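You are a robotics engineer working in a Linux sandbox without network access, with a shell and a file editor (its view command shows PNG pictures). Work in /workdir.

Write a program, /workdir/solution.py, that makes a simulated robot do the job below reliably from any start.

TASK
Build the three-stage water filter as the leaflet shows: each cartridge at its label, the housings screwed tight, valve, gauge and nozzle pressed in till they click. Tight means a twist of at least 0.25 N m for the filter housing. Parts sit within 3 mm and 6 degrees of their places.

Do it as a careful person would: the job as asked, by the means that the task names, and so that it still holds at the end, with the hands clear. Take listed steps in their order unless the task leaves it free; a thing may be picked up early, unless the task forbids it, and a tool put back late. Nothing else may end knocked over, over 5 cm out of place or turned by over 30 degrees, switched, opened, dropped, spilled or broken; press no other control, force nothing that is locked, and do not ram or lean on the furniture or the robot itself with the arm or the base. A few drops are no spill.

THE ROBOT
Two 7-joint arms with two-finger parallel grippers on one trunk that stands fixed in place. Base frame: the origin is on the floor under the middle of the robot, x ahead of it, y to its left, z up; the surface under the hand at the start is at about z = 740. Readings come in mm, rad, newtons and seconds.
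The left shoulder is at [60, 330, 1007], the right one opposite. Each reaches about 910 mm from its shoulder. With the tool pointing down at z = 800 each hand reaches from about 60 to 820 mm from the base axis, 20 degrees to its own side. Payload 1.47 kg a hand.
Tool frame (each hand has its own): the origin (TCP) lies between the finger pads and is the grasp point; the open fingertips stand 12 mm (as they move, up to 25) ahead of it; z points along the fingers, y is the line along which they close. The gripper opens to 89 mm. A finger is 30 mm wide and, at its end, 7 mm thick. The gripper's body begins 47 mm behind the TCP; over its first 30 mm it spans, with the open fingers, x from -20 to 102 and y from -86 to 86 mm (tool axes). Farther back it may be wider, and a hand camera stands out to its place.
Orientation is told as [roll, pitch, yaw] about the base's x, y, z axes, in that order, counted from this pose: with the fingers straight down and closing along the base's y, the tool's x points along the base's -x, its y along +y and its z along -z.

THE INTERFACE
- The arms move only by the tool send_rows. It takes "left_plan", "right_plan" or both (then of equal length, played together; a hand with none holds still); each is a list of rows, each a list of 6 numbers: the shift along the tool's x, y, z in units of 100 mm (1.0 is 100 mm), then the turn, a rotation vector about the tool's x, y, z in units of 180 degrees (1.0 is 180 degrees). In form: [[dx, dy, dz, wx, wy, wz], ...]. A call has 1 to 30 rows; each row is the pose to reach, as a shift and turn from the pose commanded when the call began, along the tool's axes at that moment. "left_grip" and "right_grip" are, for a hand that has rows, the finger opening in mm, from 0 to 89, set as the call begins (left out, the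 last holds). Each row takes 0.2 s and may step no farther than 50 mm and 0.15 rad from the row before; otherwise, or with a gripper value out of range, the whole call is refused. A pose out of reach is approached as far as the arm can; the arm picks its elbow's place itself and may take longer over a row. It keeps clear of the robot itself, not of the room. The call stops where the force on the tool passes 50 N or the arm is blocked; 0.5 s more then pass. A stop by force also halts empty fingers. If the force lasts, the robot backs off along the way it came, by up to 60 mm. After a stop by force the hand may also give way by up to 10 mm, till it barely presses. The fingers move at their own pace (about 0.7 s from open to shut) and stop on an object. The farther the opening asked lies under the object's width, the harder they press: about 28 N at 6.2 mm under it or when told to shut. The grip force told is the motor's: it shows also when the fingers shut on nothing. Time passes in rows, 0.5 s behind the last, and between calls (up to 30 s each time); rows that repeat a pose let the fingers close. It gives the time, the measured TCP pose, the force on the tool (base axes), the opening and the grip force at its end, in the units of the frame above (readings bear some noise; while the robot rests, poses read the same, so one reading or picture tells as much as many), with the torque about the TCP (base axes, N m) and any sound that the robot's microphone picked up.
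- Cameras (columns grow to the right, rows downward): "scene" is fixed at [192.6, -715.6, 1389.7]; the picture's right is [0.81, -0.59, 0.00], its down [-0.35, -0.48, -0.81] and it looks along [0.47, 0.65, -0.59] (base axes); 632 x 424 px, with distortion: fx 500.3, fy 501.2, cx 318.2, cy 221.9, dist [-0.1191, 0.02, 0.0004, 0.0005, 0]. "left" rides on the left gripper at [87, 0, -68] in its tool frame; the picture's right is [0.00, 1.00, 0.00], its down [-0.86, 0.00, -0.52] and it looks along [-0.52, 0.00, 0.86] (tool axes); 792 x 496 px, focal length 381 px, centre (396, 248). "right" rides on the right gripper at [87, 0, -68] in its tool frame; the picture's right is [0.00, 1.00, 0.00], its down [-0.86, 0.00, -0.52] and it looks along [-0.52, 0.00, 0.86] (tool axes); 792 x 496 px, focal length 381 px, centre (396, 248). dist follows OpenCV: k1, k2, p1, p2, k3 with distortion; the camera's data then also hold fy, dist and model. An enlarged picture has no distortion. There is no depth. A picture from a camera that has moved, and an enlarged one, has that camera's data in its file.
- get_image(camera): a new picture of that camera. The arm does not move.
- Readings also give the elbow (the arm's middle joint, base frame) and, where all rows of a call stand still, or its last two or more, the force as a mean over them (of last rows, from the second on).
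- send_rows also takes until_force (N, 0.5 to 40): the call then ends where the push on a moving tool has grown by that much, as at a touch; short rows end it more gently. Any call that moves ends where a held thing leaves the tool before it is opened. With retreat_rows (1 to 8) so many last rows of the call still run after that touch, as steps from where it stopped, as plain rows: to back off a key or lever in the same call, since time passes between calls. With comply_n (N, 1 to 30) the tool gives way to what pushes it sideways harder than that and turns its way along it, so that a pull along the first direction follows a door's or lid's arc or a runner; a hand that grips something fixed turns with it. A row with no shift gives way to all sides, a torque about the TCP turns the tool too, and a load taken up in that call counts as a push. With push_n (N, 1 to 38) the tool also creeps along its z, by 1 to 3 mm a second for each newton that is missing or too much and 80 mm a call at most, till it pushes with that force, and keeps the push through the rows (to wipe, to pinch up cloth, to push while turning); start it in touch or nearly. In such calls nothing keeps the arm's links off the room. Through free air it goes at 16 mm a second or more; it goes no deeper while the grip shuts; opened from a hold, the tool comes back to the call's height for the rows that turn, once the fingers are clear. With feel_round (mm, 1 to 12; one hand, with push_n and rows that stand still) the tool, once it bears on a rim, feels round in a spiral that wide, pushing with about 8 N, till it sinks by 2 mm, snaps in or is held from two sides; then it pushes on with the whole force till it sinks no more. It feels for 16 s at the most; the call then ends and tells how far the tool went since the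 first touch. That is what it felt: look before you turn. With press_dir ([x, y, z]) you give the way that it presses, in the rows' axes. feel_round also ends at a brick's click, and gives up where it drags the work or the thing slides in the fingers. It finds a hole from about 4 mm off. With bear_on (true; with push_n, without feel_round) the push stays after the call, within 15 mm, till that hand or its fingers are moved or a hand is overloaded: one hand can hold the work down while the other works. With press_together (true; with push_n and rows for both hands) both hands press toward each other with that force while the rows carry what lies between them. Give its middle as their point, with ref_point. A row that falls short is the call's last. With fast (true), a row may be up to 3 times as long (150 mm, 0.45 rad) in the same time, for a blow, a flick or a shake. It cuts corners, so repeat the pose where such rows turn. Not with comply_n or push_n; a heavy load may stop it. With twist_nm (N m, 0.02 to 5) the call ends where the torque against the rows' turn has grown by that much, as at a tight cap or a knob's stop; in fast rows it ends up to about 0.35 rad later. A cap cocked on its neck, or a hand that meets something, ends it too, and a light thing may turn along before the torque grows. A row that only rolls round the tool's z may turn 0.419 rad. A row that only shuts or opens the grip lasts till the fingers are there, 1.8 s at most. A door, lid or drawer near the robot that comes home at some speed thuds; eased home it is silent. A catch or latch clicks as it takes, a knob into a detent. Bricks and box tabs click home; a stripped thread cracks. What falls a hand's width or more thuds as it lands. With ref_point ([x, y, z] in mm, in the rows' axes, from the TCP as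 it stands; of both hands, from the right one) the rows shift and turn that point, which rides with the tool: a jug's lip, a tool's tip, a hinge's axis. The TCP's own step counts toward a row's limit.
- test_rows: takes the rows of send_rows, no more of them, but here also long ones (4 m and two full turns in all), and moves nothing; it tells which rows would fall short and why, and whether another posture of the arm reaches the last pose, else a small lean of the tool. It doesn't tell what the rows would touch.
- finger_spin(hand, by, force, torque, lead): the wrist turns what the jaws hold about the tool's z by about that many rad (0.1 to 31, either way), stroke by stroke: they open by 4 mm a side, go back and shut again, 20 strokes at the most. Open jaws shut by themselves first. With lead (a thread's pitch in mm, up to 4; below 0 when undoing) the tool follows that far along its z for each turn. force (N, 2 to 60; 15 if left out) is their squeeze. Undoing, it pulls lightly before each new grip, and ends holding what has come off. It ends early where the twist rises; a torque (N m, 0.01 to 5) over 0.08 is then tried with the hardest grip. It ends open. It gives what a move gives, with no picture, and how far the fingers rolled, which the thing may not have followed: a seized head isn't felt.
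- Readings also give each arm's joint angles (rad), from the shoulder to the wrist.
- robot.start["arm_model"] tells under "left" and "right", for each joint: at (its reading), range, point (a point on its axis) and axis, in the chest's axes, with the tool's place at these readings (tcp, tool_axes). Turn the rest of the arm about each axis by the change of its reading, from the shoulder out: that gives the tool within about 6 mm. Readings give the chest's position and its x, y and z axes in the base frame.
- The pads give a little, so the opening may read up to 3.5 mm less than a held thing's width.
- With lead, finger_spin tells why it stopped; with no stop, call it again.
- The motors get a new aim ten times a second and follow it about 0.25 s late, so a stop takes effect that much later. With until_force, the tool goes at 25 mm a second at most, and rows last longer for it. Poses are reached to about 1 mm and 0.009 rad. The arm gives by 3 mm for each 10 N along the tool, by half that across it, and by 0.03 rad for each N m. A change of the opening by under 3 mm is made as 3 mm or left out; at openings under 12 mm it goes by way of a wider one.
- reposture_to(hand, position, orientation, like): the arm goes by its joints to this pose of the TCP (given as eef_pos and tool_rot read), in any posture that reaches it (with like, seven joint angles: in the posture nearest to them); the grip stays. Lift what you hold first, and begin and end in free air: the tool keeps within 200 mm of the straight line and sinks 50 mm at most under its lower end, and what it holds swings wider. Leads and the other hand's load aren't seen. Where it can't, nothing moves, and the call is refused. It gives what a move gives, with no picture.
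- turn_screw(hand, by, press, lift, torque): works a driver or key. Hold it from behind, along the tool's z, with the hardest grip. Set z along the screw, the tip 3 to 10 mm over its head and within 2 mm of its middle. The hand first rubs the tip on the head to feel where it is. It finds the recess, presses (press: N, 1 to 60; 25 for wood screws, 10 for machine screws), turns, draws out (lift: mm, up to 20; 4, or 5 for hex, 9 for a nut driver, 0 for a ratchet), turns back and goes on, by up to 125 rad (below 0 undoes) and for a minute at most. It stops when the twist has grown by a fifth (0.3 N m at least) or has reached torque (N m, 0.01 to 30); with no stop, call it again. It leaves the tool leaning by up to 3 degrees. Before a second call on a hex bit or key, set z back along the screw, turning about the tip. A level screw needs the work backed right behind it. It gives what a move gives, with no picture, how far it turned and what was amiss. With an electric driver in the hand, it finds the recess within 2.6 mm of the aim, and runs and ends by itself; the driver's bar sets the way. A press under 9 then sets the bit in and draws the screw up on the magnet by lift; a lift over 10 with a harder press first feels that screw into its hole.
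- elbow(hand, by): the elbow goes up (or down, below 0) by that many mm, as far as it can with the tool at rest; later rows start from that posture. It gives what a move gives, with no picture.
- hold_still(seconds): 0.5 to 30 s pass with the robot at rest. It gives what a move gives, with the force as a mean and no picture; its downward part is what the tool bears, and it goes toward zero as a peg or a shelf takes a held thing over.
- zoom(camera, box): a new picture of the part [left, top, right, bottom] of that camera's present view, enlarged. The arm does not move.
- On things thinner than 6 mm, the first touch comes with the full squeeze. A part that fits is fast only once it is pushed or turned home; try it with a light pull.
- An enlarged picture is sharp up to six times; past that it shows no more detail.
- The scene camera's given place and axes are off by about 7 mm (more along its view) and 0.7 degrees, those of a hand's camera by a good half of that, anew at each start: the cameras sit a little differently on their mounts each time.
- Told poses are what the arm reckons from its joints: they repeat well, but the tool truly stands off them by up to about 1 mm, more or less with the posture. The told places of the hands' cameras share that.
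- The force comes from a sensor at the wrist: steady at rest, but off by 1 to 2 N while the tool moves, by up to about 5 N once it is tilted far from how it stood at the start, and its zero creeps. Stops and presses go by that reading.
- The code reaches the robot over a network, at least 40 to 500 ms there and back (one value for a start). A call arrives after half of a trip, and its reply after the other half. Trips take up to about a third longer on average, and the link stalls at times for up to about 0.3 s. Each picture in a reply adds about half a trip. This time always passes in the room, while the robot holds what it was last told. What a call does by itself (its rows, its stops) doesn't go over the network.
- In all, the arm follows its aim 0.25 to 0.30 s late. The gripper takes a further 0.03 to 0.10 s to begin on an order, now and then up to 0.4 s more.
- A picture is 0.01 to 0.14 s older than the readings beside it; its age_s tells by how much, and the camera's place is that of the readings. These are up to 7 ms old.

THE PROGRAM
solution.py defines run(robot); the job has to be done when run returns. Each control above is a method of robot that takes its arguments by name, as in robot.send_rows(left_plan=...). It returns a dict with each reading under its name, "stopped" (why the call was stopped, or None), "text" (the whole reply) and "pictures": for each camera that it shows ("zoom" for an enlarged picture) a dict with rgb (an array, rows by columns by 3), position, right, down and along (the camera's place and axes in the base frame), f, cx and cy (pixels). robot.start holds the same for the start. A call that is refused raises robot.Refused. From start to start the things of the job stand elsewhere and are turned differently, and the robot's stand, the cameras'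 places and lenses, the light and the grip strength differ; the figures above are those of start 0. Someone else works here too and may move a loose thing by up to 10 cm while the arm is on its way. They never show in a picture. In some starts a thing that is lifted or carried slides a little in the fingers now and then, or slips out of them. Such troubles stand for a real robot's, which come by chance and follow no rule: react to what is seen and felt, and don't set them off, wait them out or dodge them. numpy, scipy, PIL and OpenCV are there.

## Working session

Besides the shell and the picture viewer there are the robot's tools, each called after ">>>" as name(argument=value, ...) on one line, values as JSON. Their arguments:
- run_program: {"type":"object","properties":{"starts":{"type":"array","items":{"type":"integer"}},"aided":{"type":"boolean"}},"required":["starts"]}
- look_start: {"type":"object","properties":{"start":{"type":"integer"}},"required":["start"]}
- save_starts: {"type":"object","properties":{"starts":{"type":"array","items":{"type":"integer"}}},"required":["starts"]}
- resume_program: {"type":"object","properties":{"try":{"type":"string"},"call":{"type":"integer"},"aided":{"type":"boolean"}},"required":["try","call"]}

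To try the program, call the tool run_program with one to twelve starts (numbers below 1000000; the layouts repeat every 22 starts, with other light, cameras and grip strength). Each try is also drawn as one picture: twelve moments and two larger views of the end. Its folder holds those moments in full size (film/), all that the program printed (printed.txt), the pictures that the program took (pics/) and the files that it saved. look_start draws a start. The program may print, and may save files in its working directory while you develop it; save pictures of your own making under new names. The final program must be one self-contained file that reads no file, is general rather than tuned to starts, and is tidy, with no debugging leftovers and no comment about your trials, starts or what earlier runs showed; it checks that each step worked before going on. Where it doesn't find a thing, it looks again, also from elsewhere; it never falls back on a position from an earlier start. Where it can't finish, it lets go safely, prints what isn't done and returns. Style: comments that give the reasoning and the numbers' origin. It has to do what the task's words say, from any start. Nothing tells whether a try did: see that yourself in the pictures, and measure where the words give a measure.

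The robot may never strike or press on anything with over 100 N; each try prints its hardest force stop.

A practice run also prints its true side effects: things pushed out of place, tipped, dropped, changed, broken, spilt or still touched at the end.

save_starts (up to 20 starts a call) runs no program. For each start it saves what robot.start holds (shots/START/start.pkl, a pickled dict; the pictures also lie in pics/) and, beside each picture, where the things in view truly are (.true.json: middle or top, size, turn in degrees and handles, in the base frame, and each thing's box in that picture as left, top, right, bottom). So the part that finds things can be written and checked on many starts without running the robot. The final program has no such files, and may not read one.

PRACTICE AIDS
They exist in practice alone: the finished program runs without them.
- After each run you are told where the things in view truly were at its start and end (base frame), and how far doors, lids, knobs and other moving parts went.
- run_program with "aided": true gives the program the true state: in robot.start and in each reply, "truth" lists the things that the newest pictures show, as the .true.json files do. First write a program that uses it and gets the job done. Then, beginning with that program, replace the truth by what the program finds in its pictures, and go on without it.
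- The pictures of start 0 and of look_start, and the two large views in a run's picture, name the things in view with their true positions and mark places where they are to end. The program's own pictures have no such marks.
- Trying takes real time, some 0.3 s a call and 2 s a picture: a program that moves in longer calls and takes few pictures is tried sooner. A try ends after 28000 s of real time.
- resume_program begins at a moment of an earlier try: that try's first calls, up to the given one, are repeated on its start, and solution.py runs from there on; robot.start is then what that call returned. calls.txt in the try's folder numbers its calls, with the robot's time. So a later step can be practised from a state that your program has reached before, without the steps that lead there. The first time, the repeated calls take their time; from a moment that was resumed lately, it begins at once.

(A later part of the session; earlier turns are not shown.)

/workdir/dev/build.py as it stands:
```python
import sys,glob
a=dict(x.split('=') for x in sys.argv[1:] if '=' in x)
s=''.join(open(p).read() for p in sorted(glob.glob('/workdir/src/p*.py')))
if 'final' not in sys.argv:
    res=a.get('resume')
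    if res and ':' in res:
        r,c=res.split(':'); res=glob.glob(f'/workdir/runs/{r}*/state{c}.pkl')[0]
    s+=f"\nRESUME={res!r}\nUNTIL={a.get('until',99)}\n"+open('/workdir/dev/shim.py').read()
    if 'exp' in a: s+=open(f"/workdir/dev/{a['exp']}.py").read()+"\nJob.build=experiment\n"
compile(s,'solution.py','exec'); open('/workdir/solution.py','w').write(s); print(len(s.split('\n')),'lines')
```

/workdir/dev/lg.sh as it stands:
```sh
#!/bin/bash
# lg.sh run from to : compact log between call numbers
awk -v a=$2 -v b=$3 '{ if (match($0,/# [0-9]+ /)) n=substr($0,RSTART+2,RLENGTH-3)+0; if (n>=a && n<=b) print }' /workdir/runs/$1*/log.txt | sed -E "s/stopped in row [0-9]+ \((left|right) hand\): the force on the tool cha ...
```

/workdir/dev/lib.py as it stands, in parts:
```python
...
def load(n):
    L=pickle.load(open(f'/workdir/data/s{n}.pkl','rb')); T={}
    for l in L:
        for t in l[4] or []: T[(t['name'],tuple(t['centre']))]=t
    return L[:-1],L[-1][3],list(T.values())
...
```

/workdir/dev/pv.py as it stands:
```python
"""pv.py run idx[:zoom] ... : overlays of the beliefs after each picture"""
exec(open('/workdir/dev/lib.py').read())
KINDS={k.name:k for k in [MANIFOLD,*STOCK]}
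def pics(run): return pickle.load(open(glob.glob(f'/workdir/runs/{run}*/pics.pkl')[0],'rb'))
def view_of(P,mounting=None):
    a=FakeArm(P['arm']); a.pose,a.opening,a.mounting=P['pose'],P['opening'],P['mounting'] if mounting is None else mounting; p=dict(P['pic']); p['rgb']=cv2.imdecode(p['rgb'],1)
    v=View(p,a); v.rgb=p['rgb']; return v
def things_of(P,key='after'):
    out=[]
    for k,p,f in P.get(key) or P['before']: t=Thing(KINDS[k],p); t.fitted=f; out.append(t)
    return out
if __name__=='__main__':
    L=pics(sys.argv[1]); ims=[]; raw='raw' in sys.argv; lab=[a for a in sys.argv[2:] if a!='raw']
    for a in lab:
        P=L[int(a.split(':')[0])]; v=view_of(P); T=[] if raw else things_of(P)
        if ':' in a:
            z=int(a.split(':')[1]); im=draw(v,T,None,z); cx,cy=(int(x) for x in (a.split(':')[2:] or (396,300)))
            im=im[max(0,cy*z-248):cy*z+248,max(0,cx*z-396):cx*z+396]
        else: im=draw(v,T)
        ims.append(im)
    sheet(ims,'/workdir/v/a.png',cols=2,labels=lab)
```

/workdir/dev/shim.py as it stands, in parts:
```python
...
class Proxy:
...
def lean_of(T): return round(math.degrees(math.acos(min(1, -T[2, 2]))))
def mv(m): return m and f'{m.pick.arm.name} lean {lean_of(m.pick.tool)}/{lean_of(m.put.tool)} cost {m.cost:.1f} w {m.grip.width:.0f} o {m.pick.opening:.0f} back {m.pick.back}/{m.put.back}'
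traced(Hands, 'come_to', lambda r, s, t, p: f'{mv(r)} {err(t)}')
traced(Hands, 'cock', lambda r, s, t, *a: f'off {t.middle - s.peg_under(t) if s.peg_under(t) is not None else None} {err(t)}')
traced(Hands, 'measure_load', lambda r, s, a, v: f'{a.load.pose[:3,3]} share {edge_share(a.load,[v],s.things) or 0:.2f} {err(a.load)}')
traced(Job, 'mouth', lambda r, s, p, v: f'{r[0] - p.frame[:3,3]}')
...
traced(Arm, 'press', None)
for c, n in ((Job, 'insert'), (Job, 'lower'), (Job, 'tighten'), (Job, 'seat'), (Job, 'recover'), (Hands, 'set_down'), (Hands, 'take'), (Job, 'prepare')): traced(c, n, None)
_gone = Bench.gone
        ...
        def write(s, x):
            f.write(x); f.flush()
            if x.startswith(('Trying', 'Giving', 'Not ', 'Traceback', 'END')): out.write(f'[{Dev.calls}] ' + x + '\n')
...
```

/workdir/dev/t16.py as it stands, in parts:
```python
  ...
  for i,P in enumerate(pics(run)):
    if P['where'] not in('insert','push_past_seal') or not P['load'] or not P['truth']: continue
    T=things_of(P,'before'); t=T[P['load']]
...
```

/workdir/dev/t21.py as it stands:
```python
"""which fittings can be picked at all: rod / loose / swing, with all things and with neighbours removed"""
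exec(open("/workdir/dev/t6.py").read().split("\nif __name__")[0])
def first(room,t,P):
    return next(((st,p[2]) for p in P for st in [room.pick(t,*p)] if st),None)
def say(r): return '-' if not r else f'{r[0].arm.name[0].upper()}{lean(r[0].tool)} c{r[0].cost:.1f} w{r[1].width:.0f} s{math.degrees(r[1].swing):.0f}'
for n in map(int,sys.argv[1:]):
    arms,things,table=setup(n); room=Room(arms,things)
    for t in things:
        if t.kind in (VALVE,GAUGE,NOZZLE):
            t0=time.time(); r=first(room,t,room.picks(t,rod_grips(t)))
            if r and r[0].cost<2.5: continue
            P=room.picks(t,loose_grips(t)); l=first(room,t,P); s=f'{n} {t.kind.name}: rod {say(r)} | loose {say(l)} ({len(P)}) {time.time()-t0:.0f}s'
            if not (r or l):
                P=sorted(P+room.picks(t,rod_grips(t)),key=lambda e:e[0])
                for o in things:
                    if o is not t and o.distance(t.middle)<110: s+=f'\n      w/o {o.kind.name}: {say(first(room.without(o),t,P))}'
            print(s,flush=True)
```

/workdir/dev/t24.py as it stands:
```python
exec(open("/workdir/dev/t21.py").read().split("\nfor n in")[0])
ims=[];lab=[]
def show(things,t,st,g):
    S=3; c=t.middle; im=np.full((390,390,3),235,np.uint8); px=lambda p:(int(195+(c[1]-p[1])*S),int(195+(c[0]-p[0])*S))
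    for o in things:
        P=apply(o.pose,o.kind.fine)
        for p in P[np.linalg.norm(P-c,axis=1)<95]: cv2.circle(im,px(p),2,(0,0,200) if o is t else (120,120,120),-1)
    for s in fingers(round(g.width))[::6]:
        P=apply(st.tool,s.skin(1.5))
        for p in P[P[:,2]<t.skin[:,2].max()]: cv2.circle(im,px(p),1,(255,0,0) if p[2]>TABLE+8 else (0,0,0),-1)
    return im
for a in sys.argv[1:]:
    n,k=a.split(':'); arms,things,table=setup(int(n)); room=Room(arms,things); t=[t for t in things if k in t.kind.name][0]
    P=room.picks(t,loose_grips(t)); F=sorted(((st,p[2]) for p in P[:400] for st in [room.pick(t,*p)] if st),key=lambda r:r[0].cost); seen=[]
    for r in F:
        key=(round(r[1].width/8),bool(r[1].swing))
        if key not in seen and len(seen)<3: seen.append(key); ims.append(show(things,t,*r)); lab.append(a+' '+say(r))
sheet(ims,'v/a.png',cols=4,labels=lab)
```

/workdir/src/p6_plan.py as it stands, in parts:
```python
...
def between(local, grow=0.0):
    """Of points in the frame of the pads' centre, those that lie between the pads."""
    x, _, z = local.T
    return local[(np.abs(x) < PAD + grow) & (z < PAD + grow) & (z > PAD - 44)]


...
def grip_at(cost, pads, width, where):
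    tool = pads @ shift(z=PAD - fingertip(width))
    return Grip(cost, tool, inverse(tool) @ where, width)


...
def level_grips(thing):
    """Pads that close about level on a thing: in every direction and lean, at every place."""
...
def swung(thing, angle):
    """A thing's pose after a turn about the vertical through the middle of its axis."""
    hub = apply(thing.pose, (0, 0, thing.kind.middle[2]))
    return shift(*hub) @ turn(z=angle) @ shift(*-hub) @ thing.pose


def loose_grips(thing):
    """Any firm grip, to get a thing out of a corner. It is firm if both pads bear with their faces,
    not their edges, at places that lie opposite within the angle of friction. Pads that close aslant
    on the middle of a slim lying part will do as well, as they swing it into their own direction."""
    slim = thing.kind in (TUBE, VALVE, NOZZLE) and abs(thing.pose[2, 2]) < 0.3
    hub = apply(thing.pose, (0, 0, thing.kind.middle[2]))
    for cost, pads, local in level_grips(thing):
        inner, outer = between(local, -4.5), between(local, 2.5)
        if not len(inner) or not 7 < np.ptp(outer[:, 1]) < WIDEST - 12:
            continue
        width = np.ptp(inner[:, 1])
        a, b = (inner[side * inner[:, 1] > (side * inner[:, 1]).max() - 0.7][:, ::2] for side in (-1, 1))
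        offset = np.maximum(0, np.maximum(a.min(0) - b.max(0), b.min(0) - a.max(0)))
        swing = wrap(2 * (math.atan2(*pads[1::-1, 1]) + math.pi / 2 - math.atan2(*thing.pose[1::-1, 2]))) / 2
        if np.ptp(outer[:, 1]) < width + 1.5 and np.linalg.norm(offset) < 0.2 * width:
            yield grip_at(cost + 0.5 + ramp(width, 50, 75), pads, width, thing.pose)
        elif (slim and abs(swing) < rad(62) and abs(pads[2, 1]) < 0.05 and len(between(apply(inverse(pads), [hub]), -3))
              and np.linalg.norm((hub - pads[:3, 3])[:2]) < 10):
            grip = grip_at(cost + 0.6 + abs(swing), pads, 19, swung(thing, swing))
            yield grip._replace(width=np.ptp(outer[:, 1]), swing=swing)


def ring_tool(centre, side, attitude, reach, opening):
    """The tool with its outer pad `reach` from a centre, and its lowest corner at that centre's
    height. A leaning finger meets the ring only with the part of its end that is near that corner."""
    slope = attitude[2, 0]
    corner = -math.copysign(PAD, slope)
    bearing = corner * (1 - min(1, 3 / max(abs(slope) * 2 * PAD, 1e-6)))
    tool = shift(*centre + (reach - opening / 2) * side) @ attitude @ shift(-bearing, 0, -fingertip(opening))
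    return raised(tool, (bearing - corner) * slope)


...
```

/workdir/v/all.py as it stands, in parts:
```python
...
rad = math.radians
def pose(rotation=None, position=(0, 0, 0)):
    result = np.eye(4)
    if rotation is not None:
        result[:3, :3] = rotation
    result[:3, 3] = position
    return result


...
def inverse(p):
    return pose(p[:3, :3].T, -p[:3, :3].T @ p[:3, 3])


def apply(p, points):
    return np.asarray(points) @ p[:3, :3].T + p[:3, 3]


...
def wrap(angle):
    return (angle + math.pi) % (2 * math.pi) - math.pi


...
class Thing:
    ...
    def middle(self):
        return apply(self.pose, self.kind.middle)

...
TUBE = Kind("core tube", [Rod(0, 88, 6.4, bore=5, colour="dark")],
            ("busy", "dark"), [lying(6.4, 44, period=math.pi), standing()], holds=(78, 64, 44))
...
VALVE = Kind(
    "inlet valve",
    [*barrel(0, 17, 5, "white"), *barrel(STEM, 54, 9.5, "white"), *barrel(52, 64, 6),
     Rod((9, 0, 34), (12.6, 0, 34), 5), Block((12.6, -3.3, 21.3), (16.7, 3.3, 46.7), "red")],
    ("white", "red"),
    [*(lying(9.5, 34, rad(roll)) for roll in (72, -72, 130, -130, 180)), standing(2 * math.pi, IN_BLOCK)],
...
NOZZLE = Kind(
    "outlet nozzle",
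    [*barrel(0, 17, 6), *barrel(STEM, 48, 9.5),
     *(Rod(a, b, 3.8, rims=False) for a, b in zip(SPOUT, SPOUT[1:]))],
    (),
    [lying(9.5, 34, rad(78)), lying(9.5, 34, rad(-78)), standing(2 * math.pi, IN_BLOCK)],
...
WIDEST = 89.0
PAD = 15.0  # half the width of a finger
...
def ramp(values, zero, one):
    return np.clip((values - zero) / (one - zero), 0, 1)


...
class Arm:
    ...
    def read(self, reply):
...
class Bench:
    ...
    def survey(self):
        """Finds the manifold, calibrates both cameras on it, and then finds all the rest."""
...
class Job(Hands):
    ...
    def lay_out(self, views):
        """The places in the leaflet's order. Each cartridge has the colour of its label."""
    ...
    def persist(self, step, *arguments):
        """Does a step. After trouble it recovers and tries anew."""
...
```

```bash
cd /workdir && python3 - <<'E'
p='src/p6_plan.py'; s=open(p).read()
a=s.index('def loose_grips('); b=s.index('def ring_tool(')
s=s[:a]+'''def loose_grips(thing):
    """Any firm grip, to get a thing out of a corner. It is firm if both pads bear with their faces,
    not their edges, at places that lie opposite within the angle of friction; and it is sure if
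    that stays so when the pads are some millimetres off. Pads that close aslant on the middle of
    a slim lying part will do as well, as they swing it into their own direction."""
    slim = thing.kind in (TUBE, VALVE, NOZZLE) and abs(thing.pose[2, 2]) < 0.3
    hub = apply(thing.pose, (0, 0, thing.kind.middle[2]))
    for cost, pads, local in level_grips(thing):
        touched = between(local, -3)
        least, width, outer, most = (np.ptp(between(local, grow)[:, 1]) if len(between(local, grow)) else 0 for grow in (-5, -3, 1.5, 3))
        if not width or not 7 < outer < WIDEST - 12:
            continue
        a, b = (touched[side * touched[:, 1] > (side * touched[:, 1]).max() - 0.7][:, ::2] for side in (-1, 1))
        offset = np.maximum(0, np.maximum(a.min(0) - b.max(0), b.min(0) - a.max(0)))
        swing = wrap(2 * (math.atan2(*pads[1::-1, 1]) + math.pi / 2 - math.atan2(*thing.pose[1::-1, 2]))) / 2
        if outer < width + 1.5 and np.linalg.norm(offset) < 0.2 * width:
            yield grip_at(cost + 0.5 + ramp(width, 50, 75) + 2 * ramp(most - least, 1, 8), pads, width, thing.pose)
        elif slim and abs(swing) < rad(62) and np.linalg.norm((hub - pads[:3, 3])[:2]) < 12:
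            x, _, z = apply(inverse(pads), hub)
            grip = grip_at(cost + 0.6 + abs(swing) + 4 * abs(pads[2, 1]) + 2 * ramp(max(abs(x), z), PAD - 4, PAD + 1),
                           pads, 19, swung(thing, swing))
            yield grip._replace(width=outer, swing=swing)


'''+s[b:]
open(p,'w').write(s)
E
(OMP_NUM_THREADS=1 python3 dev/t21.py 0 1 2 3 4 5 6 7 8 9 10 > /tmp/a.txt 2>&1 & OMP_NUM_THREADS=1 python3 dev/t21.py 11 12 13 14 15 16 17 18 19 20 21 > /tmp/b.txt 2>&1; wait; cat /tmp/a.txt /tmp/b.txt | grep -v 'w/o'); OMP_NUM_THREADS=1 python3 dev/t24.py 1:valve 6:nozzle 10:valve 13:nozzle 13:valve 15:valve 19:nozzle
```

```text
0 inlet valve: rod - | loose R45 c1.1 w28 s-7 (646) 3s
1 inlet valve: rod - | loose L15 c1.7 w19 s0 (1527) 4s
1 outlet nozzle: rod - | loose R45 c2.3 w46 s51 (102) 2s
2 inlet valve: rod - | loose R30 c2.0 w38 s-29 (364) 3s
2 pressure gauge: rod - | loose R30 c1.2 w38 s0 (408) 5s
2 outlet nozzle: rod - | loose R60 c2.2 w29 s-25 (155) 2s
3 inlet valve: rod - | loose R30 c1.0 w30 s-12 (995) 3s
4 outlet nozzle: rod - | loose R45 c2.3 w60 s61 (33) 3s
5 outlet nozzle: rod - | loose - (972) 8s
6 inlet valve: rod - | loose R30 c1.2 w64 s0 (184) 3s
6 outlet nozzle: rod - | loose R17 c2.9 w49 s0 (1032) 7s
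7 inlet valve: rod - | loose R30 c1.2 w65 s0 (256) 3s
7 pressure gauge: rod - | loose R0 c0.6 w41 s0 (1420) 5s
10 inlet valve: rod - | loose R30 c1.8 w19 s0 (1128) 5s
10 outlet nozzle: rod - | loose R15 c2.4 w32 s0 (716) 4s
11 outlet nozzle: rod - | loose R60 c1.4 w25 s-13 (119) 2s
12 inlet valve: rod - | loose L15 c1.0 w34 s-18 (771) 3s
13 inlet valve: rod - | loose L15 c1.6 w63 s0 (1178) 3s
13 outlet nozzle: rod - | loose L60 c3.4 w12 s0 (18) 2s
14 outlet nozzle: rod - | loose R45 c1.3 w19 s0 (84) 2s
15 inlet valve: rod - | loose R15 c1.5 w63 s0 (1388) 3s
15 pressure gauge: rod - | loose R0 c1.0 w38 s0 (1257) 4s
16 inlet valve: rod - | loose L30 c0.9 w29 s-10 (1052) 3s
16 outlet nozzle: rod - | loose - (950) 8s
17 inlet valve: rod - | loose R45 c1.7 w38 s34 (122) 3s
18 inlet valve: rod - | loose R15 c2.0 w64 s0 (1282) 3s
19 outlet nozzle: rod - | loose R0 c1.9 w12 s0 (756) 3s
20 outlet nozzle: rod - | loose - (929) 8s
21 inlet valve: rod - | loose R30 c1.4 w31 s12 (1030) 3s
21 outlet nozzle: rod - | loose R0 c2.2 w12 s0 (722) 3s
```

View /workdir/v/a.png

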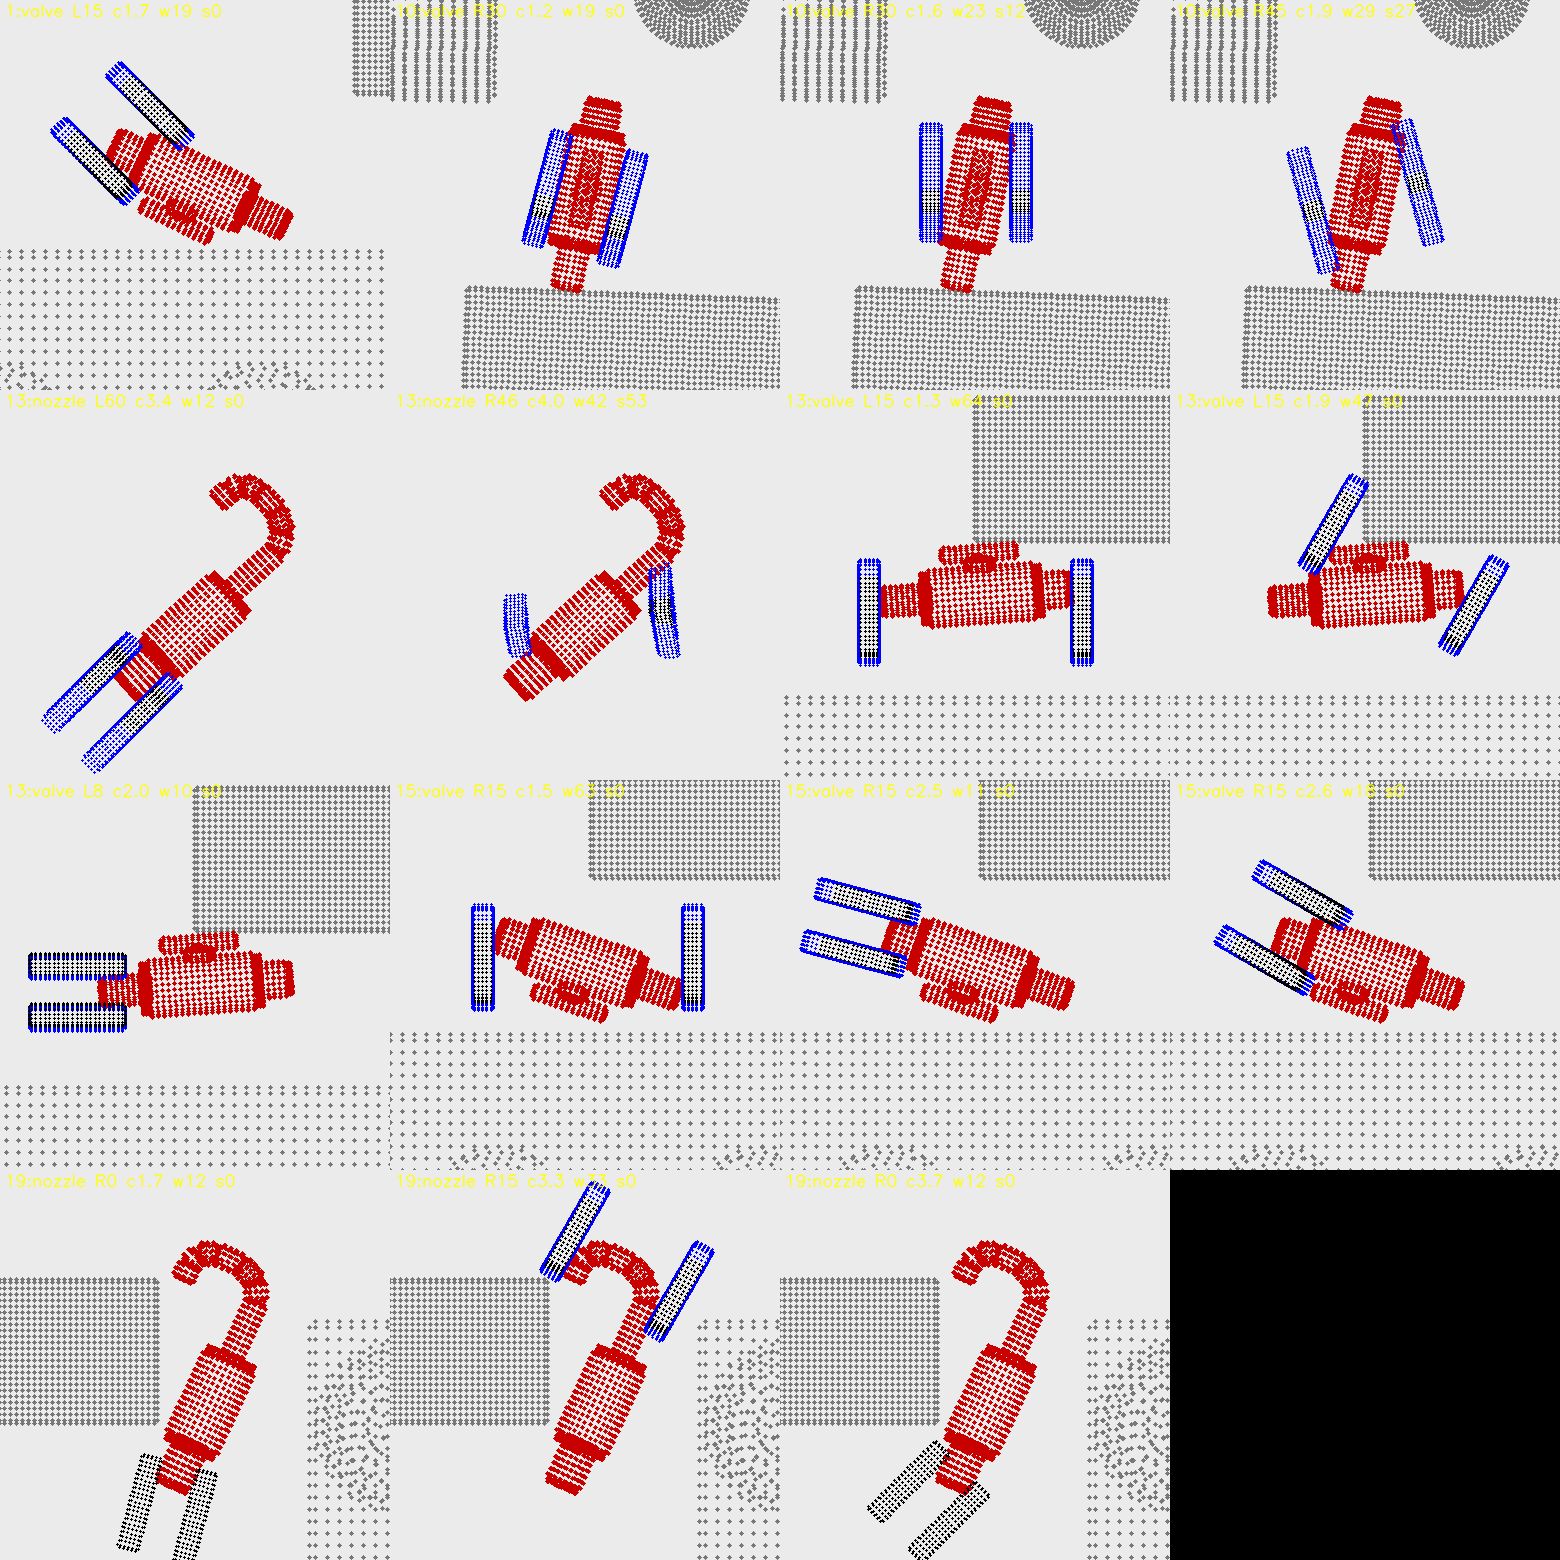

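```bash
cd /workdir && python3 dev/build.py && cat > dev/x2.py <<'E'

def experiment(s):
    s.lay_out(s.survey())
    s.persist(s.prepare)
E
nohup sh -c 'OMP_NUM_THREADS=1 nice python3 dev/t10.py 0 1 2 3 4 5 6 7 8 9 10 11 12 13 14 15 16 17 18 19 20 21' > /tmp/dry.txt 2>&1 &
```

```text
2294 lines
```

>>> run_program(starts=[1,2], aided=true)

```text
start 1: the program ran to its end; ended at 176 s after 87 calls; force stops 0; side effects: trio seal is still touched; picture: runs/041_start1/film.png
truly, at the start (base frame, mm): seal ring middle [524.0, -221.0, 760.0], turned -88.0 degrees; core tube middle [571.0, -347.0, 790.0], turned -87.0 degrees; sediment cartridge middle [705.0, 317.0, 776.0], turned -119.0 degrees; seal ring middle [614.0, -218.0, 760.0], turned -88.0 degrees; core tube middle [621.0, -345.0, 790.0], turned -87.0 degrees; carbon cartridge middle [811.0, 265.0, 776.0], turned 126.0 degrees; seal ring middle [704.0, -216.0, 760.0], turned -88.0 degrees; core tube middle [671.0, -343.0, 790.0], turned -87.0 degrees; resin cartridge middle [543.0, 298.0, 776.0], turned -57.0 degrees; filter housing middle [435.0, 439.0, 767.0], turned 163.0 degrees; filter housing middle [586.0, 410.0, 767.0], turned -69.0 degrees; filter housing middle [719.0, 457.0, 767.0], turned 49.0 degrees; inlet valve middle [717.0, 92.0, 748.0], turned 155.0 degrees; pressure gauge middle [743.0, -99.0, 762.0], turned -7.0 degrees; outlet nozzle middle [835.0, -126.0, 747.0], turned -155.0 degrees; seal holder middle [614.0, -218.0, 750.0], turned -88.0 degrees
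truly, at the end (base frame, mm): seal ring middle [638.0, 158.0, 821.0], turned -75.0 degrees; core tube middle [571.0, -347.0, 790.0], turned -87.0 degrees; sediment cartridge middle [705.0, 317.0, 776.0], turned -119.0 degrees; seal ring middle [612.0, -220.0, 760.0], turned -88.0 degrees; core tube middle [621.0, -345.0, 790.0], turned -87.0 degrees; carbon cartridge middle [811.0, 265.0, 776.0], turned 126.0 degrees; seal ring middle [702.0, -217.0, 760.0], turned -88.0 degrees; core tube middle [671.0, -343.0, 790.0], turned -87.0 degrees; resin cartridge middle [543.0, 298.0, 776.0], turned -57.0 degrees; filter housing middle [435.0, 439.0, 767.0], turned 163.0 degrees; filter housing middle [586.0, 410.0, 767.0], turned -69.0 degrees; filter housing middle [719.0, 457.0, 767.0], turned 49.0 degrees; inlet valve middle [717.0, 92.0, 748.0], turned 155.0 degrees; pressure gauge middle [743.0, -99.0, 762.0], turned -7.0 degrees; outlet nozzle middle [835.0, -126.0, 747.0], turned -155.0 degrees; fitting block middle [775.0, -50.0, 751.0], turned 180.0 degrees
[87] Traceback (most recent call last):
  File "solution.py", line 2289, in run
    try: _run(r)
         ~~~~^^^
  File "solution.py", line 2177, in run
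    job.build()
    ~~~~~~~~~^^
  File "solution.py", line 2162, in build
    self.persist(self.fill, place)
    ~~~~~~~~~~~~^^^^^^^^^^^^^^^^^^
  File "solution.py", line 2263, in persist
    return _persist(s, step, *a)
  File "solution.py", line 2146, in persist
    return step(*arguments)
  File "solution.py", line 2112, in fill
    self.insert(arm, place)
    ~~~~~~~~~~~^^^^^^^^^^^^
  File "solution.py", line 2231, in new
    try: r = old(*a, **k)
             ~~~^^^^^^^^^
  File "solution.py", line 1966, in insert
    stance, mouth, foot, tool = self.aim(arm, place, attempt > 0)
                                ~~~~~~~~^^^^^^^^^^^^^^^^^^^^^^^^^
  File "solution.py", line 1949, in aim
    self.measure_load(arm, view, felt)
    ~~~~~~~~~~~~~~~~~^^^^^^^^^^^^^^^^^
  File "solution.py", line 2233, in new
    if say: log('<', name, say(r, *a))
                           ~~~^^^^^^^
TypeError: <lambda>() takes 4 positional arguments but 5 were given

[87] END calls 87 t 176 cpu 45 pics 23

start 2: the program ran to its end; ended at 219 s after 106 calls; force stops 0; side effects: trio seal is still touched; picture: runs/041_start2/film.png
truly, at the start (base frame, mm): seal ring middle [562.0, -432.0, 760.0], turned -90.0 degrees; core tube middle [576.0, -517.0, 790.0], turned -96.0 degrees; sediment cartridge middle [540.0, 161.0, 776.0], turned 23.0 degrees; seal ring middle [652.0, -432.0, 760.0], turned -90.0 degrees; core tube middle [625.0, -522.0, 790.0], turned -96.0 degrees; carbon cartridge middle [748.0, -48.0, 776.0], turned -9.0 degrees; seal ring middle [742.0, -432.0, 760.0], turned -90.0 degrees; core tube middle [675.0, -528.0, 790.0], turned -96.0 degrees; resin cartridge middle [514.0, 11.0, 776.0], turned -72.0 degrees; filter housing middle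 [427.0, 234.0, 767.0], turned -159.0 degrees; filter housing middle [575.0, 277.0, 787.0], turned -59.0 degrees; filter housing middle [693.0, 314.0, 767.0], turned 10.0 degrees; inlet valve middle [821.0, -168.0, 748.0], turned -1.0 degrees; pressure gauge middle [812.0, -221.0, 759.0], turned 106.0 degrees; outlet nozzle middle [842.0, -312.0, 747.0], turned 162.0 degrees
truly, at the end (base frame, mm): seal ring middle [641.0, -42.0, 821.0], turned -149.0 degrees; core tube middle [576.0, -517.0, 790.0], turned -96.0 degrees; sediment cartridge middle [540.0, 161.0, 776.0], turned 23.0 degrees; seal ring middle [652.0, -433.0, 760.0], turned -89.0 degrees; core tube middle [625.0, -522.0, 790.0], turned -96.0 degrees; carbon cartridge middle [748.0, -48.0, 776.0], turned -9.0 degrees; seal ring middle [742.0, -432.0, 760.0], turned -89.0 degrees; core tube middle [675.0, -528.0, 790.0], turned -96.0 degrees; resin cartridge middle [514.0, 11.0, 776.0], turned -72.0 degrees; filter housing middle [427.0, 234.0, 767.0], turned -159.0 degrees; filter housing middle [575.0, 277.0, 787.0], turned -59.0 degrees; filter housing middle [693.0, 314.0, 767.0], turned 10.0 degrees; inlet valve middle [821.0, -168.0, 748.0], turned -1.0 degrees; pressure gauge middle [812.0, -221.0, 759.0], turned 106.0 degrees; outlet nozzle middle [842.0, -312.0, 747.0], turned 162.0 degrees; fitting block middle [759.0, -266.0, 751.0], turned -178.0 degrees
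[106] Traceback (most recent call last):
  File "solution.py", line 2289, in run
    try: _run(r)
         ~~~~^^^
  File "solution.py", line 2177, in run
    job.build()
    ~~~~~~~~~^^
  File "solution.py", line 2162, in build
    self.persist(self.fill, place)
    ~~~~~~~~~~~~^^^^^^^^^^^^^^^^^^
  File "solution.py", line 2263, in persist
    return _persist(s, step, *a)
  File "solution.py", line 2146, in persist
    return step(*arguments)
  File "solution.py", line 2112, in fill
    self.insert(arm, place)
    ~~~~~~~~~~~^^^^^^^^^^^^
  File "solution.py", line 2231, in new
    try: r = old(*a, **k)
             ~~~^^^^^^^^^
  File "solution.py", line 1966, in insert
    stance, mouth, foot, tool = self.aim(arm, place, attempt > 0)
                                ~~~~~~~~^^^^^^^^^^^^^^^^^^^^^^^^^
  File "solution.py", line 1949, in aim
    self.measure_load(arm, view, felt)
    ~~~~~~~~~~~~~~~~~^^^^^^^^^^^^^^^^^
  File "solution.py", line 2233, in new
    if say: log('<', name, say(r, *a))
                           ~~~^^^^^^^
TypeError: <lambda>() takes 4 positional arguments but 5 were given

[106] END calls 106 t 219 cpu 49 pics 31
```

```bash
cd /workdir && python3 - <<'E'
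p='dev/shim.py'; s=open(p).read()
s=s.replace("lambda r, s, a, v: f'{a.load.pose","lambda r, s, a, v, *x: f'{a.load.pose")
s=s.replace("(Job, 'prepare'))","(Job, 'prepare'), (Job, 'make_room'), (Hands, 'slide'), (Job, 'feel_in_place'))")
s=s.replace("w {m.grip.width:.0f} o","w {m.grip.width:.0f} s {math.degrees(m.grip.swing):.0f} o")
open(p,'w').write(s)
E
sed -i "s/not in('insert','push_past_seal')/not in('insert','aim','push_past_seal')/" dev/t16.py
python3 dev/build.py; python3 -m pyflakes solution.py 2>&1 | head; cat /tmp/dry.txt
```

```text
2294 lines
python3.13: No module named pyflakes
0: srR0/0(0.8) srR0/0(0.8) srR0/0(0.8) [ ivL30/30(1.5)w65> 18s] ctR15/15(0.1) ctR15/15(0.1) ctR15/15(0.1) scL15/15(0.1) ccL30/30(0.2) rcL30/30(0.2) fhL0/0(0.0) fhL60/30(0.4) fhL30/60(0.5) ivL50/40(0.3)w26 pgR40/40(0.5)w38> pgL0/0(0.0)w38 onR40/50(0.4)w19 54s
1: srL8/8(2.7) srR0/0(0.9) srR0/0(0.8) [ ivL15/15(2.0)w19> onR30/30(2.6)w50s51> 45s] ctR30/30(0.2) ctR15/15(0.1) ctR15/15(0.1) scL0/0(0.0) ccL30/30(0.2) rcL15/15(0.1) fhL30/60(0.5) fhR60/30(0.8) fhL30/60(0.7) ivR50/40(0.4)w26 pgL30/30(1.1)w38 onR60/30(0.3)w19 71s
2: srR0/0(0.8) srR0/0(0.8) srR0/0(1.6) [ pgR30/30(1.3)w40> ivR30/30(1.6)w64> onR30/30(2.0)w63s-40> 57s] ctR15/15(0.1) ctR15/15(0.1) ctR15/15(0.1) scL15/15(0.1) ccL30/30(0.2) rcR0/0(0.0) fhL15/15(0.1) fhR60/30(0.5) fhL15/75(1.1) ivL50/40(0.5)w26 pgL50/40(0.4)w38 onL30/60(0.6)w19 80s
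3: srR0/0(0.8) srR0/0(0.8) srR0/0(1.0) [ pgR15/15(0.1)w38> ivR30/30(1.3)w30s-12> 31s] ctR15/15(0.1) ctR15/15(0.1) ctR15/15(0.1) scL0/0(0.0) ccL15/15(0.1) rcR15/15(0.1) fhL50/40(0.4) fhL50/40(1.0) fhL0/90(2.0) ivL60/30(0.4)w26 pgL0/0(0.0)w38 onR40/40(0.9)w19 50s
```

>>> run_program(starts=[1,2], aided=true)

```text
start 1: the program ran to its end; ended at 2058 s after 932 calls; force stops 2, the hardest at 50 N; side effects: none; picture: runs/042_start1/film.png
truly, at the start (base frame, mm): seal ring middle [524.0, -221.0, 760.0], turned -88.0 degrees; core tube middle [571.0, -347.0, 790.0], turned -87.0 degrees; sediment cartridge middle [705.0, 317.0, 776.0], turned -119.0 degrees; seal ring middle [614.0, -218.0, 760.0], turned -88.0 degrees; core tube middle [621.0, -345.0, 790.0], turned -87.0 degrees; carbon cartridge middle [811.0, 265.0, 776.0], turned 126.0 degrees; seal ring middle [704.0, -216.0, 760.0], turned -88.0 degrees; core tube middle [671.0, -343.0, 790.0], turned -87.0 degrees; resin cartridge middle [543.0, 298.0, 776.0], turned -57.0 degrees; filter housing middle [435.0, 439.0, 767.0], turned 163.0 degrees; filter housing middle [586.0, 410.0, 767.0], turned -69.0 degrees; filter housing middle [719.0, 457.0, 767.0], turned 49.0 degrees; inlet valve middle [717.0, 92.0, 748.0], turned 155.0 degrees; pressure gauge middle [743.0, -99.0, 762.0], turned -7.0 degrees; outlet nozzle middle [835.0, -126.0, 747.0], turned -155.0 degrees; seal holder middle [614.0, -218.0, 750.0], turned -88.0 degrees
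truly, at the end (base frame, mm): seal ring middle [640.0, -17.0, 772.0], turned 93.0 degrees; core tube middle [640.0, 158.0, 814.0], turned 159.0 degrees; sediment cartridge middle [641.0, 157.0, 820.0], turned -119.0 degrees; seal ring middle [640.0, 69.0, 772.0], turned 40.0 degrees; carbon cartridge middle [641.0, 71.0, 820.0], turned -9.0 degrees; seal ring middle [640.0, 157.0, 772.0], turned -53.0 degrees; core tube middle [640.0, -18.0, 814.0], turned 61.0 degrees; resin cartridge middle [641.0, -18.0, 820.0], turned 63.0 degrees; filter housing middle [640.0, 70.0, 821.0], turned 17.0 degrees; filter housing middle [640.0, -18.0, 821.0], turned 23.0 degrees; filter housing middle [640.0, 158.0, 821.0], turned -140.0 degrees; inlet valve middle [608.0, 238.0, 804.0], turned -90.0 degrees; pressure gauge middle [672.0, 238.0, 794.0], turned -90.0 degrees; outlet nozzle middle [640.0, -109.0, 813.0], turned -90.0 degrees
[111] Trying again, as the fingers did not close on the seal ring.
[237] Trying again, as the fingers did not close on the seal ring.
[291] Trying again, as the fingers did not close on the seal ring.
[716] Trying again, as stopped in row 1 (left hand): the force on the tool passed its limit at 50 N (the readings are from after the stop); the commanded pose is now the measured one.
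[749] Trying again, as the left arm falls short of its goal.
[891] Trying again, as stopped in row 1 (right hand): the force on the tool passed its limit at 50 N (the readings are from after the stop); the commanded pose is now the measured one.
[932] END calls 932 t 2058 cpu 173 pics 156

start 2: the program ran to its end; ended at 494 s after 215 calls; force stops 0; side effects: trio nozzle is still touched; picture: runs/042_start2/film.png
truly, at the start (base frame, mm): seal ring middle [562.0, -432.0, 760.0], turned -90.0 degrees; core tube middle [576.0, -517.0, 790.0], turned -96.0 degrees; sediment cartridge middle [540.0, 161.0, 776.0], turned 23.0 degrees; seal ring middle [652.0, -432.0, 760.0], turned -90.0 degrees; core tube middle [625.0, -522.0, 790.0], turned -96.0 degrees; carbon cartridge middle [748.0, -48.0, 776.0], turned -9.0 degrees; seal ring middle [742.0, -432.0, 760.0], turned -90.0 degrees; core tube middle [675.0, -528.0, 790.0], turned -96.0 degrees; resin cartridge middle [514.0, 11.0, 776.0], turned -72.0 degrees; filter housing middle [427.0, 234.0, 767.0], turned -159.0 degrees; filter housing middle [575.0, 277.0, 787.0], turned -59.0 degrees; filter housing middle [693.0, 314.0, 767.0], turned 10.0 degrees; inlet valve middle [821.0, -168.0, 748.0], turned -1.0 degrees; pressure gauge middle [812.0, -221.0, 759.0], turned 106.0 degrees; outlet nozzle middle [842.0, -312.0, 747.0], turned 162.0 degrees
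truly, at the end (base frame, mm): seal ring middle [640.0, -42.0, 772.0], turned -162.0 degrees; core tube middle [576.0, -517.0, 790.0], turned -96.0 degrees; sediment cartridge middle [540.0, 161.0, 776.0], turned 23.0 degrees; seal ring middle [640.0, -129.0, 772.0], turned 67.0 degrees; core tube middle [625.0, -522.0, 790.0], turned -96.0 degrees; carbon cartridge middle [748.0, -48.0, 776.0], turned -9.0 degrees; seal ring middle [639.0, -218.0, 772.0], turned -104.0 degrees; core tube middle [675.0, -528.0, 790.0], turned -96.0 degrees; resin cartridge middle [514.0, 11.0, 776.0], turned -72.0 degrees; filter housing middle [427.0, 234.0, 767.0], turned -159.0 degrees; filter housing middle [575.0, 277.0, 787.0], turned -59.0 degrees; filter housing middle [693.0, 314.0, 767.0], turned 10.0 degrees; inlet valve middle [359.0, 21.0, 748.0], turned -31.0 degrees; pressure gauge middle [435.0, -124.0, 759.0], turned -133.0 degrees; outlet nozzle middle [834.0, -300.0, 882.0], turned 125.0 degrees; fitting block middle [759.0, -266.0, 751.0], turned -178.0 degrees
[214] Trying again, as the outlet nozzle is held so that it can't be set down.
[215] Trying again, as the outlet nozzle is held so that it can't be set down.
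[215] Trying again, as the outlet nozzle is held so that it can't be set down.
[215] Trying again, as the outlet nozzle is held so that it can't be set down.
[215] Trying again, as the outlet nozzle is held so that it can't be set down.
[215] Trying again, as the outlet nozzle is held so that it can't be set down.
[215] Trying again, as the outlet nozzle is held so that it can't be set down.
[215] Trying again, as the outlet nozzle is held so that it can't be set down.
[215] Giving up, as 8 attempts have failed. Not fitted: core tube, core tube, core tube, sediment cartridge, carbon cartridge, resin cartridge, filter housing, filter housing, filter housing, inlet valve, pressure gauge, outlet nozzle.
[215] END calls 215 t 494 cpu 137 pics 43
```

```bash
cd /workdir; dev/lg.sh 042_start2 188 215; echo; dev/lg.sh 042_start1 92 125 'repo|pictures_from'
```

```text
 # 188 picture 39 right come_to
 gone? inlet valve False moved 3.5 err [ 0.4 -0.3 0.4] tilt 90/90 yaw -3/-3.0
 # 189 423s R send 1 {g: 78.35} [ 818. -170.1 836.3] F [-0.4 0.1 0. ] w 78.3 
 # 190 424s R send 1 [ 819.5 -167.3 836.6] F [-0.3 0.2 0. ] w 78.3 
 # 191 picture 40 right come_to
 < come_to right lean 30/30 cost 1.6 w 64 s 0 o 78 back 0/0 err [ 0.4 -0.3 0.4] tilt 90/90 yaw -3/-3.0
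 # 192 431s R send 28 {u: 5} [ 820.1 -167.3 766.3] F [-0.5 -0.1 0. ] w 78.3 
 # 193 433s R send 1 {g: 0.0} [ 820. -167.2 766.6] F [-0.5 0. 0.4] w 64.5 
 # 194 436s R send 10 {u: 14} [ 820.1 -166.9 796.4] F [-0.3 -0.1 -0.4] w 64.5 
 > set_down
 # 195 438s R send 5 [ 819.1 -167.1 900.5] F [-0.2 -0.1 -0.3] w 64.5 
 # 197 442s R send 4 [358.2 21.5 806.2] F [-0.2 -0.1 0.1] w 64.5 
 # 198 449s R send 30 {u: 3} [357.9 21.3 771.3] F [ 0. -0.2 0. ] w 64.5 
 # 199 451s R send 11 {u: 3} [358.2 21.5 767.1] F [-0.2 -0.1 0.2] w 64.5 TOUCH
 # 200 452s R send 8 {u: 3} [358.1 21.5 767.1] F [-0.3 -0.2 0.4] w 64.5 TOUCH
 # 201 453s R send 1 [358.2 21.5 767.1] F [-0.3 -0.3 0.4] w 64.5 
 # 202 454s R send 1 {g: 79.5} [358.2 21.5 767.1] F [-0.3 -0.3 0.1] w 79.2 
 # 203 457s R send 7 [357.5 20.8 837.5] F [-0.2 -0.5 0.2] Tz 0.05 w 79.2 
 # 204 picture 41 right set_down
 > take outlet nozzle
 > come_to outlet nozzle
 # 205 473s R send 1 {g: 78.87} [357.6 20.9 837.3] F [-0.3 -0.1 0.1] w 79.2 
 # 206 474s R send 3 [357.7 21.4 897.4] F [-0.1 0.2 -0.1] w 79.2 
 # 209 479s R send 3 [ 843. -307.6 840.9] F [-0.7 0.2 -0.6] w 79.2 
 # 210 picture 42 right come_to
 gone? outlet nozzle False moved 2.8 err [0.6 1.5 0.4] tilt 90/90 yaw 162/162.0
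 < come_to right lean 30/30 cost 2.0 w 65 s -42 o 79 back 0/0 err [0.6 1.5 0.4] tilt 90/90 yaw 162/162.0
 # 211 481s R send 1 [ 844. -305.6 840.1] F [-0.8 0.2 0. ] w 79.2 
 # 212 487s R send 28 {u: 5} [ 844.6 -305.6 771.1] F [-0.5 0.6 -0.3] Tz -0.05 w 79.2 
 # 213 489s R send 1 {g: 0.0} [ 844.1 -305.2 771.3] F [-1. 0.5 0.7] w 19.1 
 # 214 492s R send 10 {u: 14} [ 844.3 -305.1 800.2] F [-0.7 0.2 -0.8] w 18.7 
 > set_down
Trying again, as the outlet nozzle is held so that it can't be set down.
> recover
 # 215 494s R send 5 [ 844.4 -304.8 905. ] F [-0.5 0.6 -0.7] w 18.7 
 > set_down
Trying again, as the outlet nozzle is held so that it can't be set down.
> recover
 > set_down
Trying again, as the outlet nozzle is held so that it can't be set down.
> recover
 > set_down
Trying again, as the outlet nozzle is held so that it can't be set down.
> recover
 > set_down
Trying again, as the outlet nozzle is held so that it can't be set down.
> recover
 > set_down
Trying again, as the outlet nozzle is held so that it can't be set down.
> recover
 > set_down
Trying again, as the outlet nozzle is held so that it can't be set down.
> recover
 > set_down
Trying again, as the outlet nozzle is held so that it can't be set down.
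Giving up, as 8 attempts have failed. Not fitted: core tube, core tube, core tube, sediment cartridge, carbon cartridge, resin cartridge, filter housing, filter housing, filter housing, inlet valve, pressure gauge, outlet nozzle.
> set_down
The right arm stays where it is, as the outlet nozzle is held so that it can't be set down.
END calls 215 t 494 cpu 137 pics 43

 # 92 173s L send 2 [ 525.8 -195.5 861.1] F [-0.5 -0.2 0.4] w 19.5 
 # 93 picture 32 left come_to
 < come_to left lean 8/8 cost 2.7 w 6 s 0 o 20 back 0/0 err [1. 0.5 0. ] tilt 0/0 yaw 0/-88.0
 > cock seal ring
 # 94 175s L send 1 {g: 66.0} [ 525.5 -195.5 861.1] F [-0.3 -0.3 0. ] w 66.4 
 # 95 176s L send 1 [ 526.9 -219.8 860.3] F [-0.1 0. 0. ] w 66.4 
 # 96 182s L send 30 {u: 5} [ 527.3 -219.9 785.9] F [-0.1 -0.1 0. ] w 66.4 
 # 97 184s L send 5 {u: 5} [ 527.3 -219.7 773.6] F [-0.2 0. 0.2] w 66.4 
 # 98 185s L send 1 [ 526.8 -220.6 774. ] F [-0.3 -0.1 0. ] w 66.4 
 # 99 186s L send 2 [ 526.5 -227.1 774.4] F [-0.3 -0.2 0.3] w 66.4 
 # 100 188s L send 6 [ 527. -233.1 783.6] F [ 0. -0.2 0. ] w 66.4 
 # 101 190s L send 6 [ 526.8 -233.3 852.7] F [-0.3 0.1 -0.2] w 66.4 
 # 102 picture 33 left cock
 < cock off [-0.1 -2.7 -0.1] err [ 0.9 0.8 -0.1] tilt 5/5 yaw 0/-90.0
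 > come_to seal ring
 # 103 192s L send 1 {g: 20.0} [ 526.9 -233.4 853.1] F [-0.2 0.1 0.1] w 20.0 
 # 105 196s L send 2 [ 537.2 -207.2 862.1] F [-0.5 -0.2 0.8] w 20.0 
 # 106 picture 34 left come_to
 gone? seal ring False moved 1.8 err [ 1.2 -0. 0. ] tilt 0/0 yaw 0/-88.0
 < come_to left lean 16/16 cost 3.0 w 6 s 0 o 20 back 0/0 err [ 1.1 0.8 -0.1] tilt 5/5 yaw 0/-90.0
 # 107 203s L send 28 {u: 5} [ 537.9 -207. 791.8] F [-0.8 -0.1 0.4] w 20.0 
 # 108 205s L send 12 {u: 2} [ 538.1 -207. 789.7] F [-0.6 -0.1 0.8] w 20.0 TOUCH
 # 109 206s L send 8 {u: 2} [ 538.1 -207.1 789.7] F [-0.6 -0.1 1.1] w 20.0 TOUCH
 # 110 207s L send 1 [ 538.1 -207.1 789.7] F [-0.6 0. 0.8] w 20.0 
 # 111 209s L send 1 {g: 0.0} [ 538.3 -207.1 790. ] F [-0.1 -0.1 0.9] Tz 0.05 w 4.0 
Trying again, as the fingers did not close on the seal ring.
> recover
 # 112 210s L send 1 {g: 18.0} [ 538.2 -207.1 789.9] F [-0.7 -0.2 0.2] w 17.9 
 # 113 212s L send 5 [ 537.8 -207.5 895.7] F [-0.5 -0.2 0.4] w 17.9 
 > take_stock
 gone? seal holder False moved 2.8 err [1. 1.4 0.5] tilt 0/0 yaw -177/-87.0
 gone? seal ring False moved 2.2 err [1.2 1.7 0. ] tilt 0/0 yaw -0/-87.0
 gone? seal ring False moved 2.4 err [1.2 1.5 0. ] tilt 0/0 yaw 0/-87.0
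 gone? pressure gauge False moved 1.7 err [2.9 1.5 0. ] tilt 0/0 yaw 0/-7.0
 < take_stock missing []
> take seal ring
 > come_to seal ring
 # 125 237s R send 1 {g: 20.0} [ 524.8 -127.7 980.2] F [ 0.1 -0.1 -0.1] w 19.5 
```

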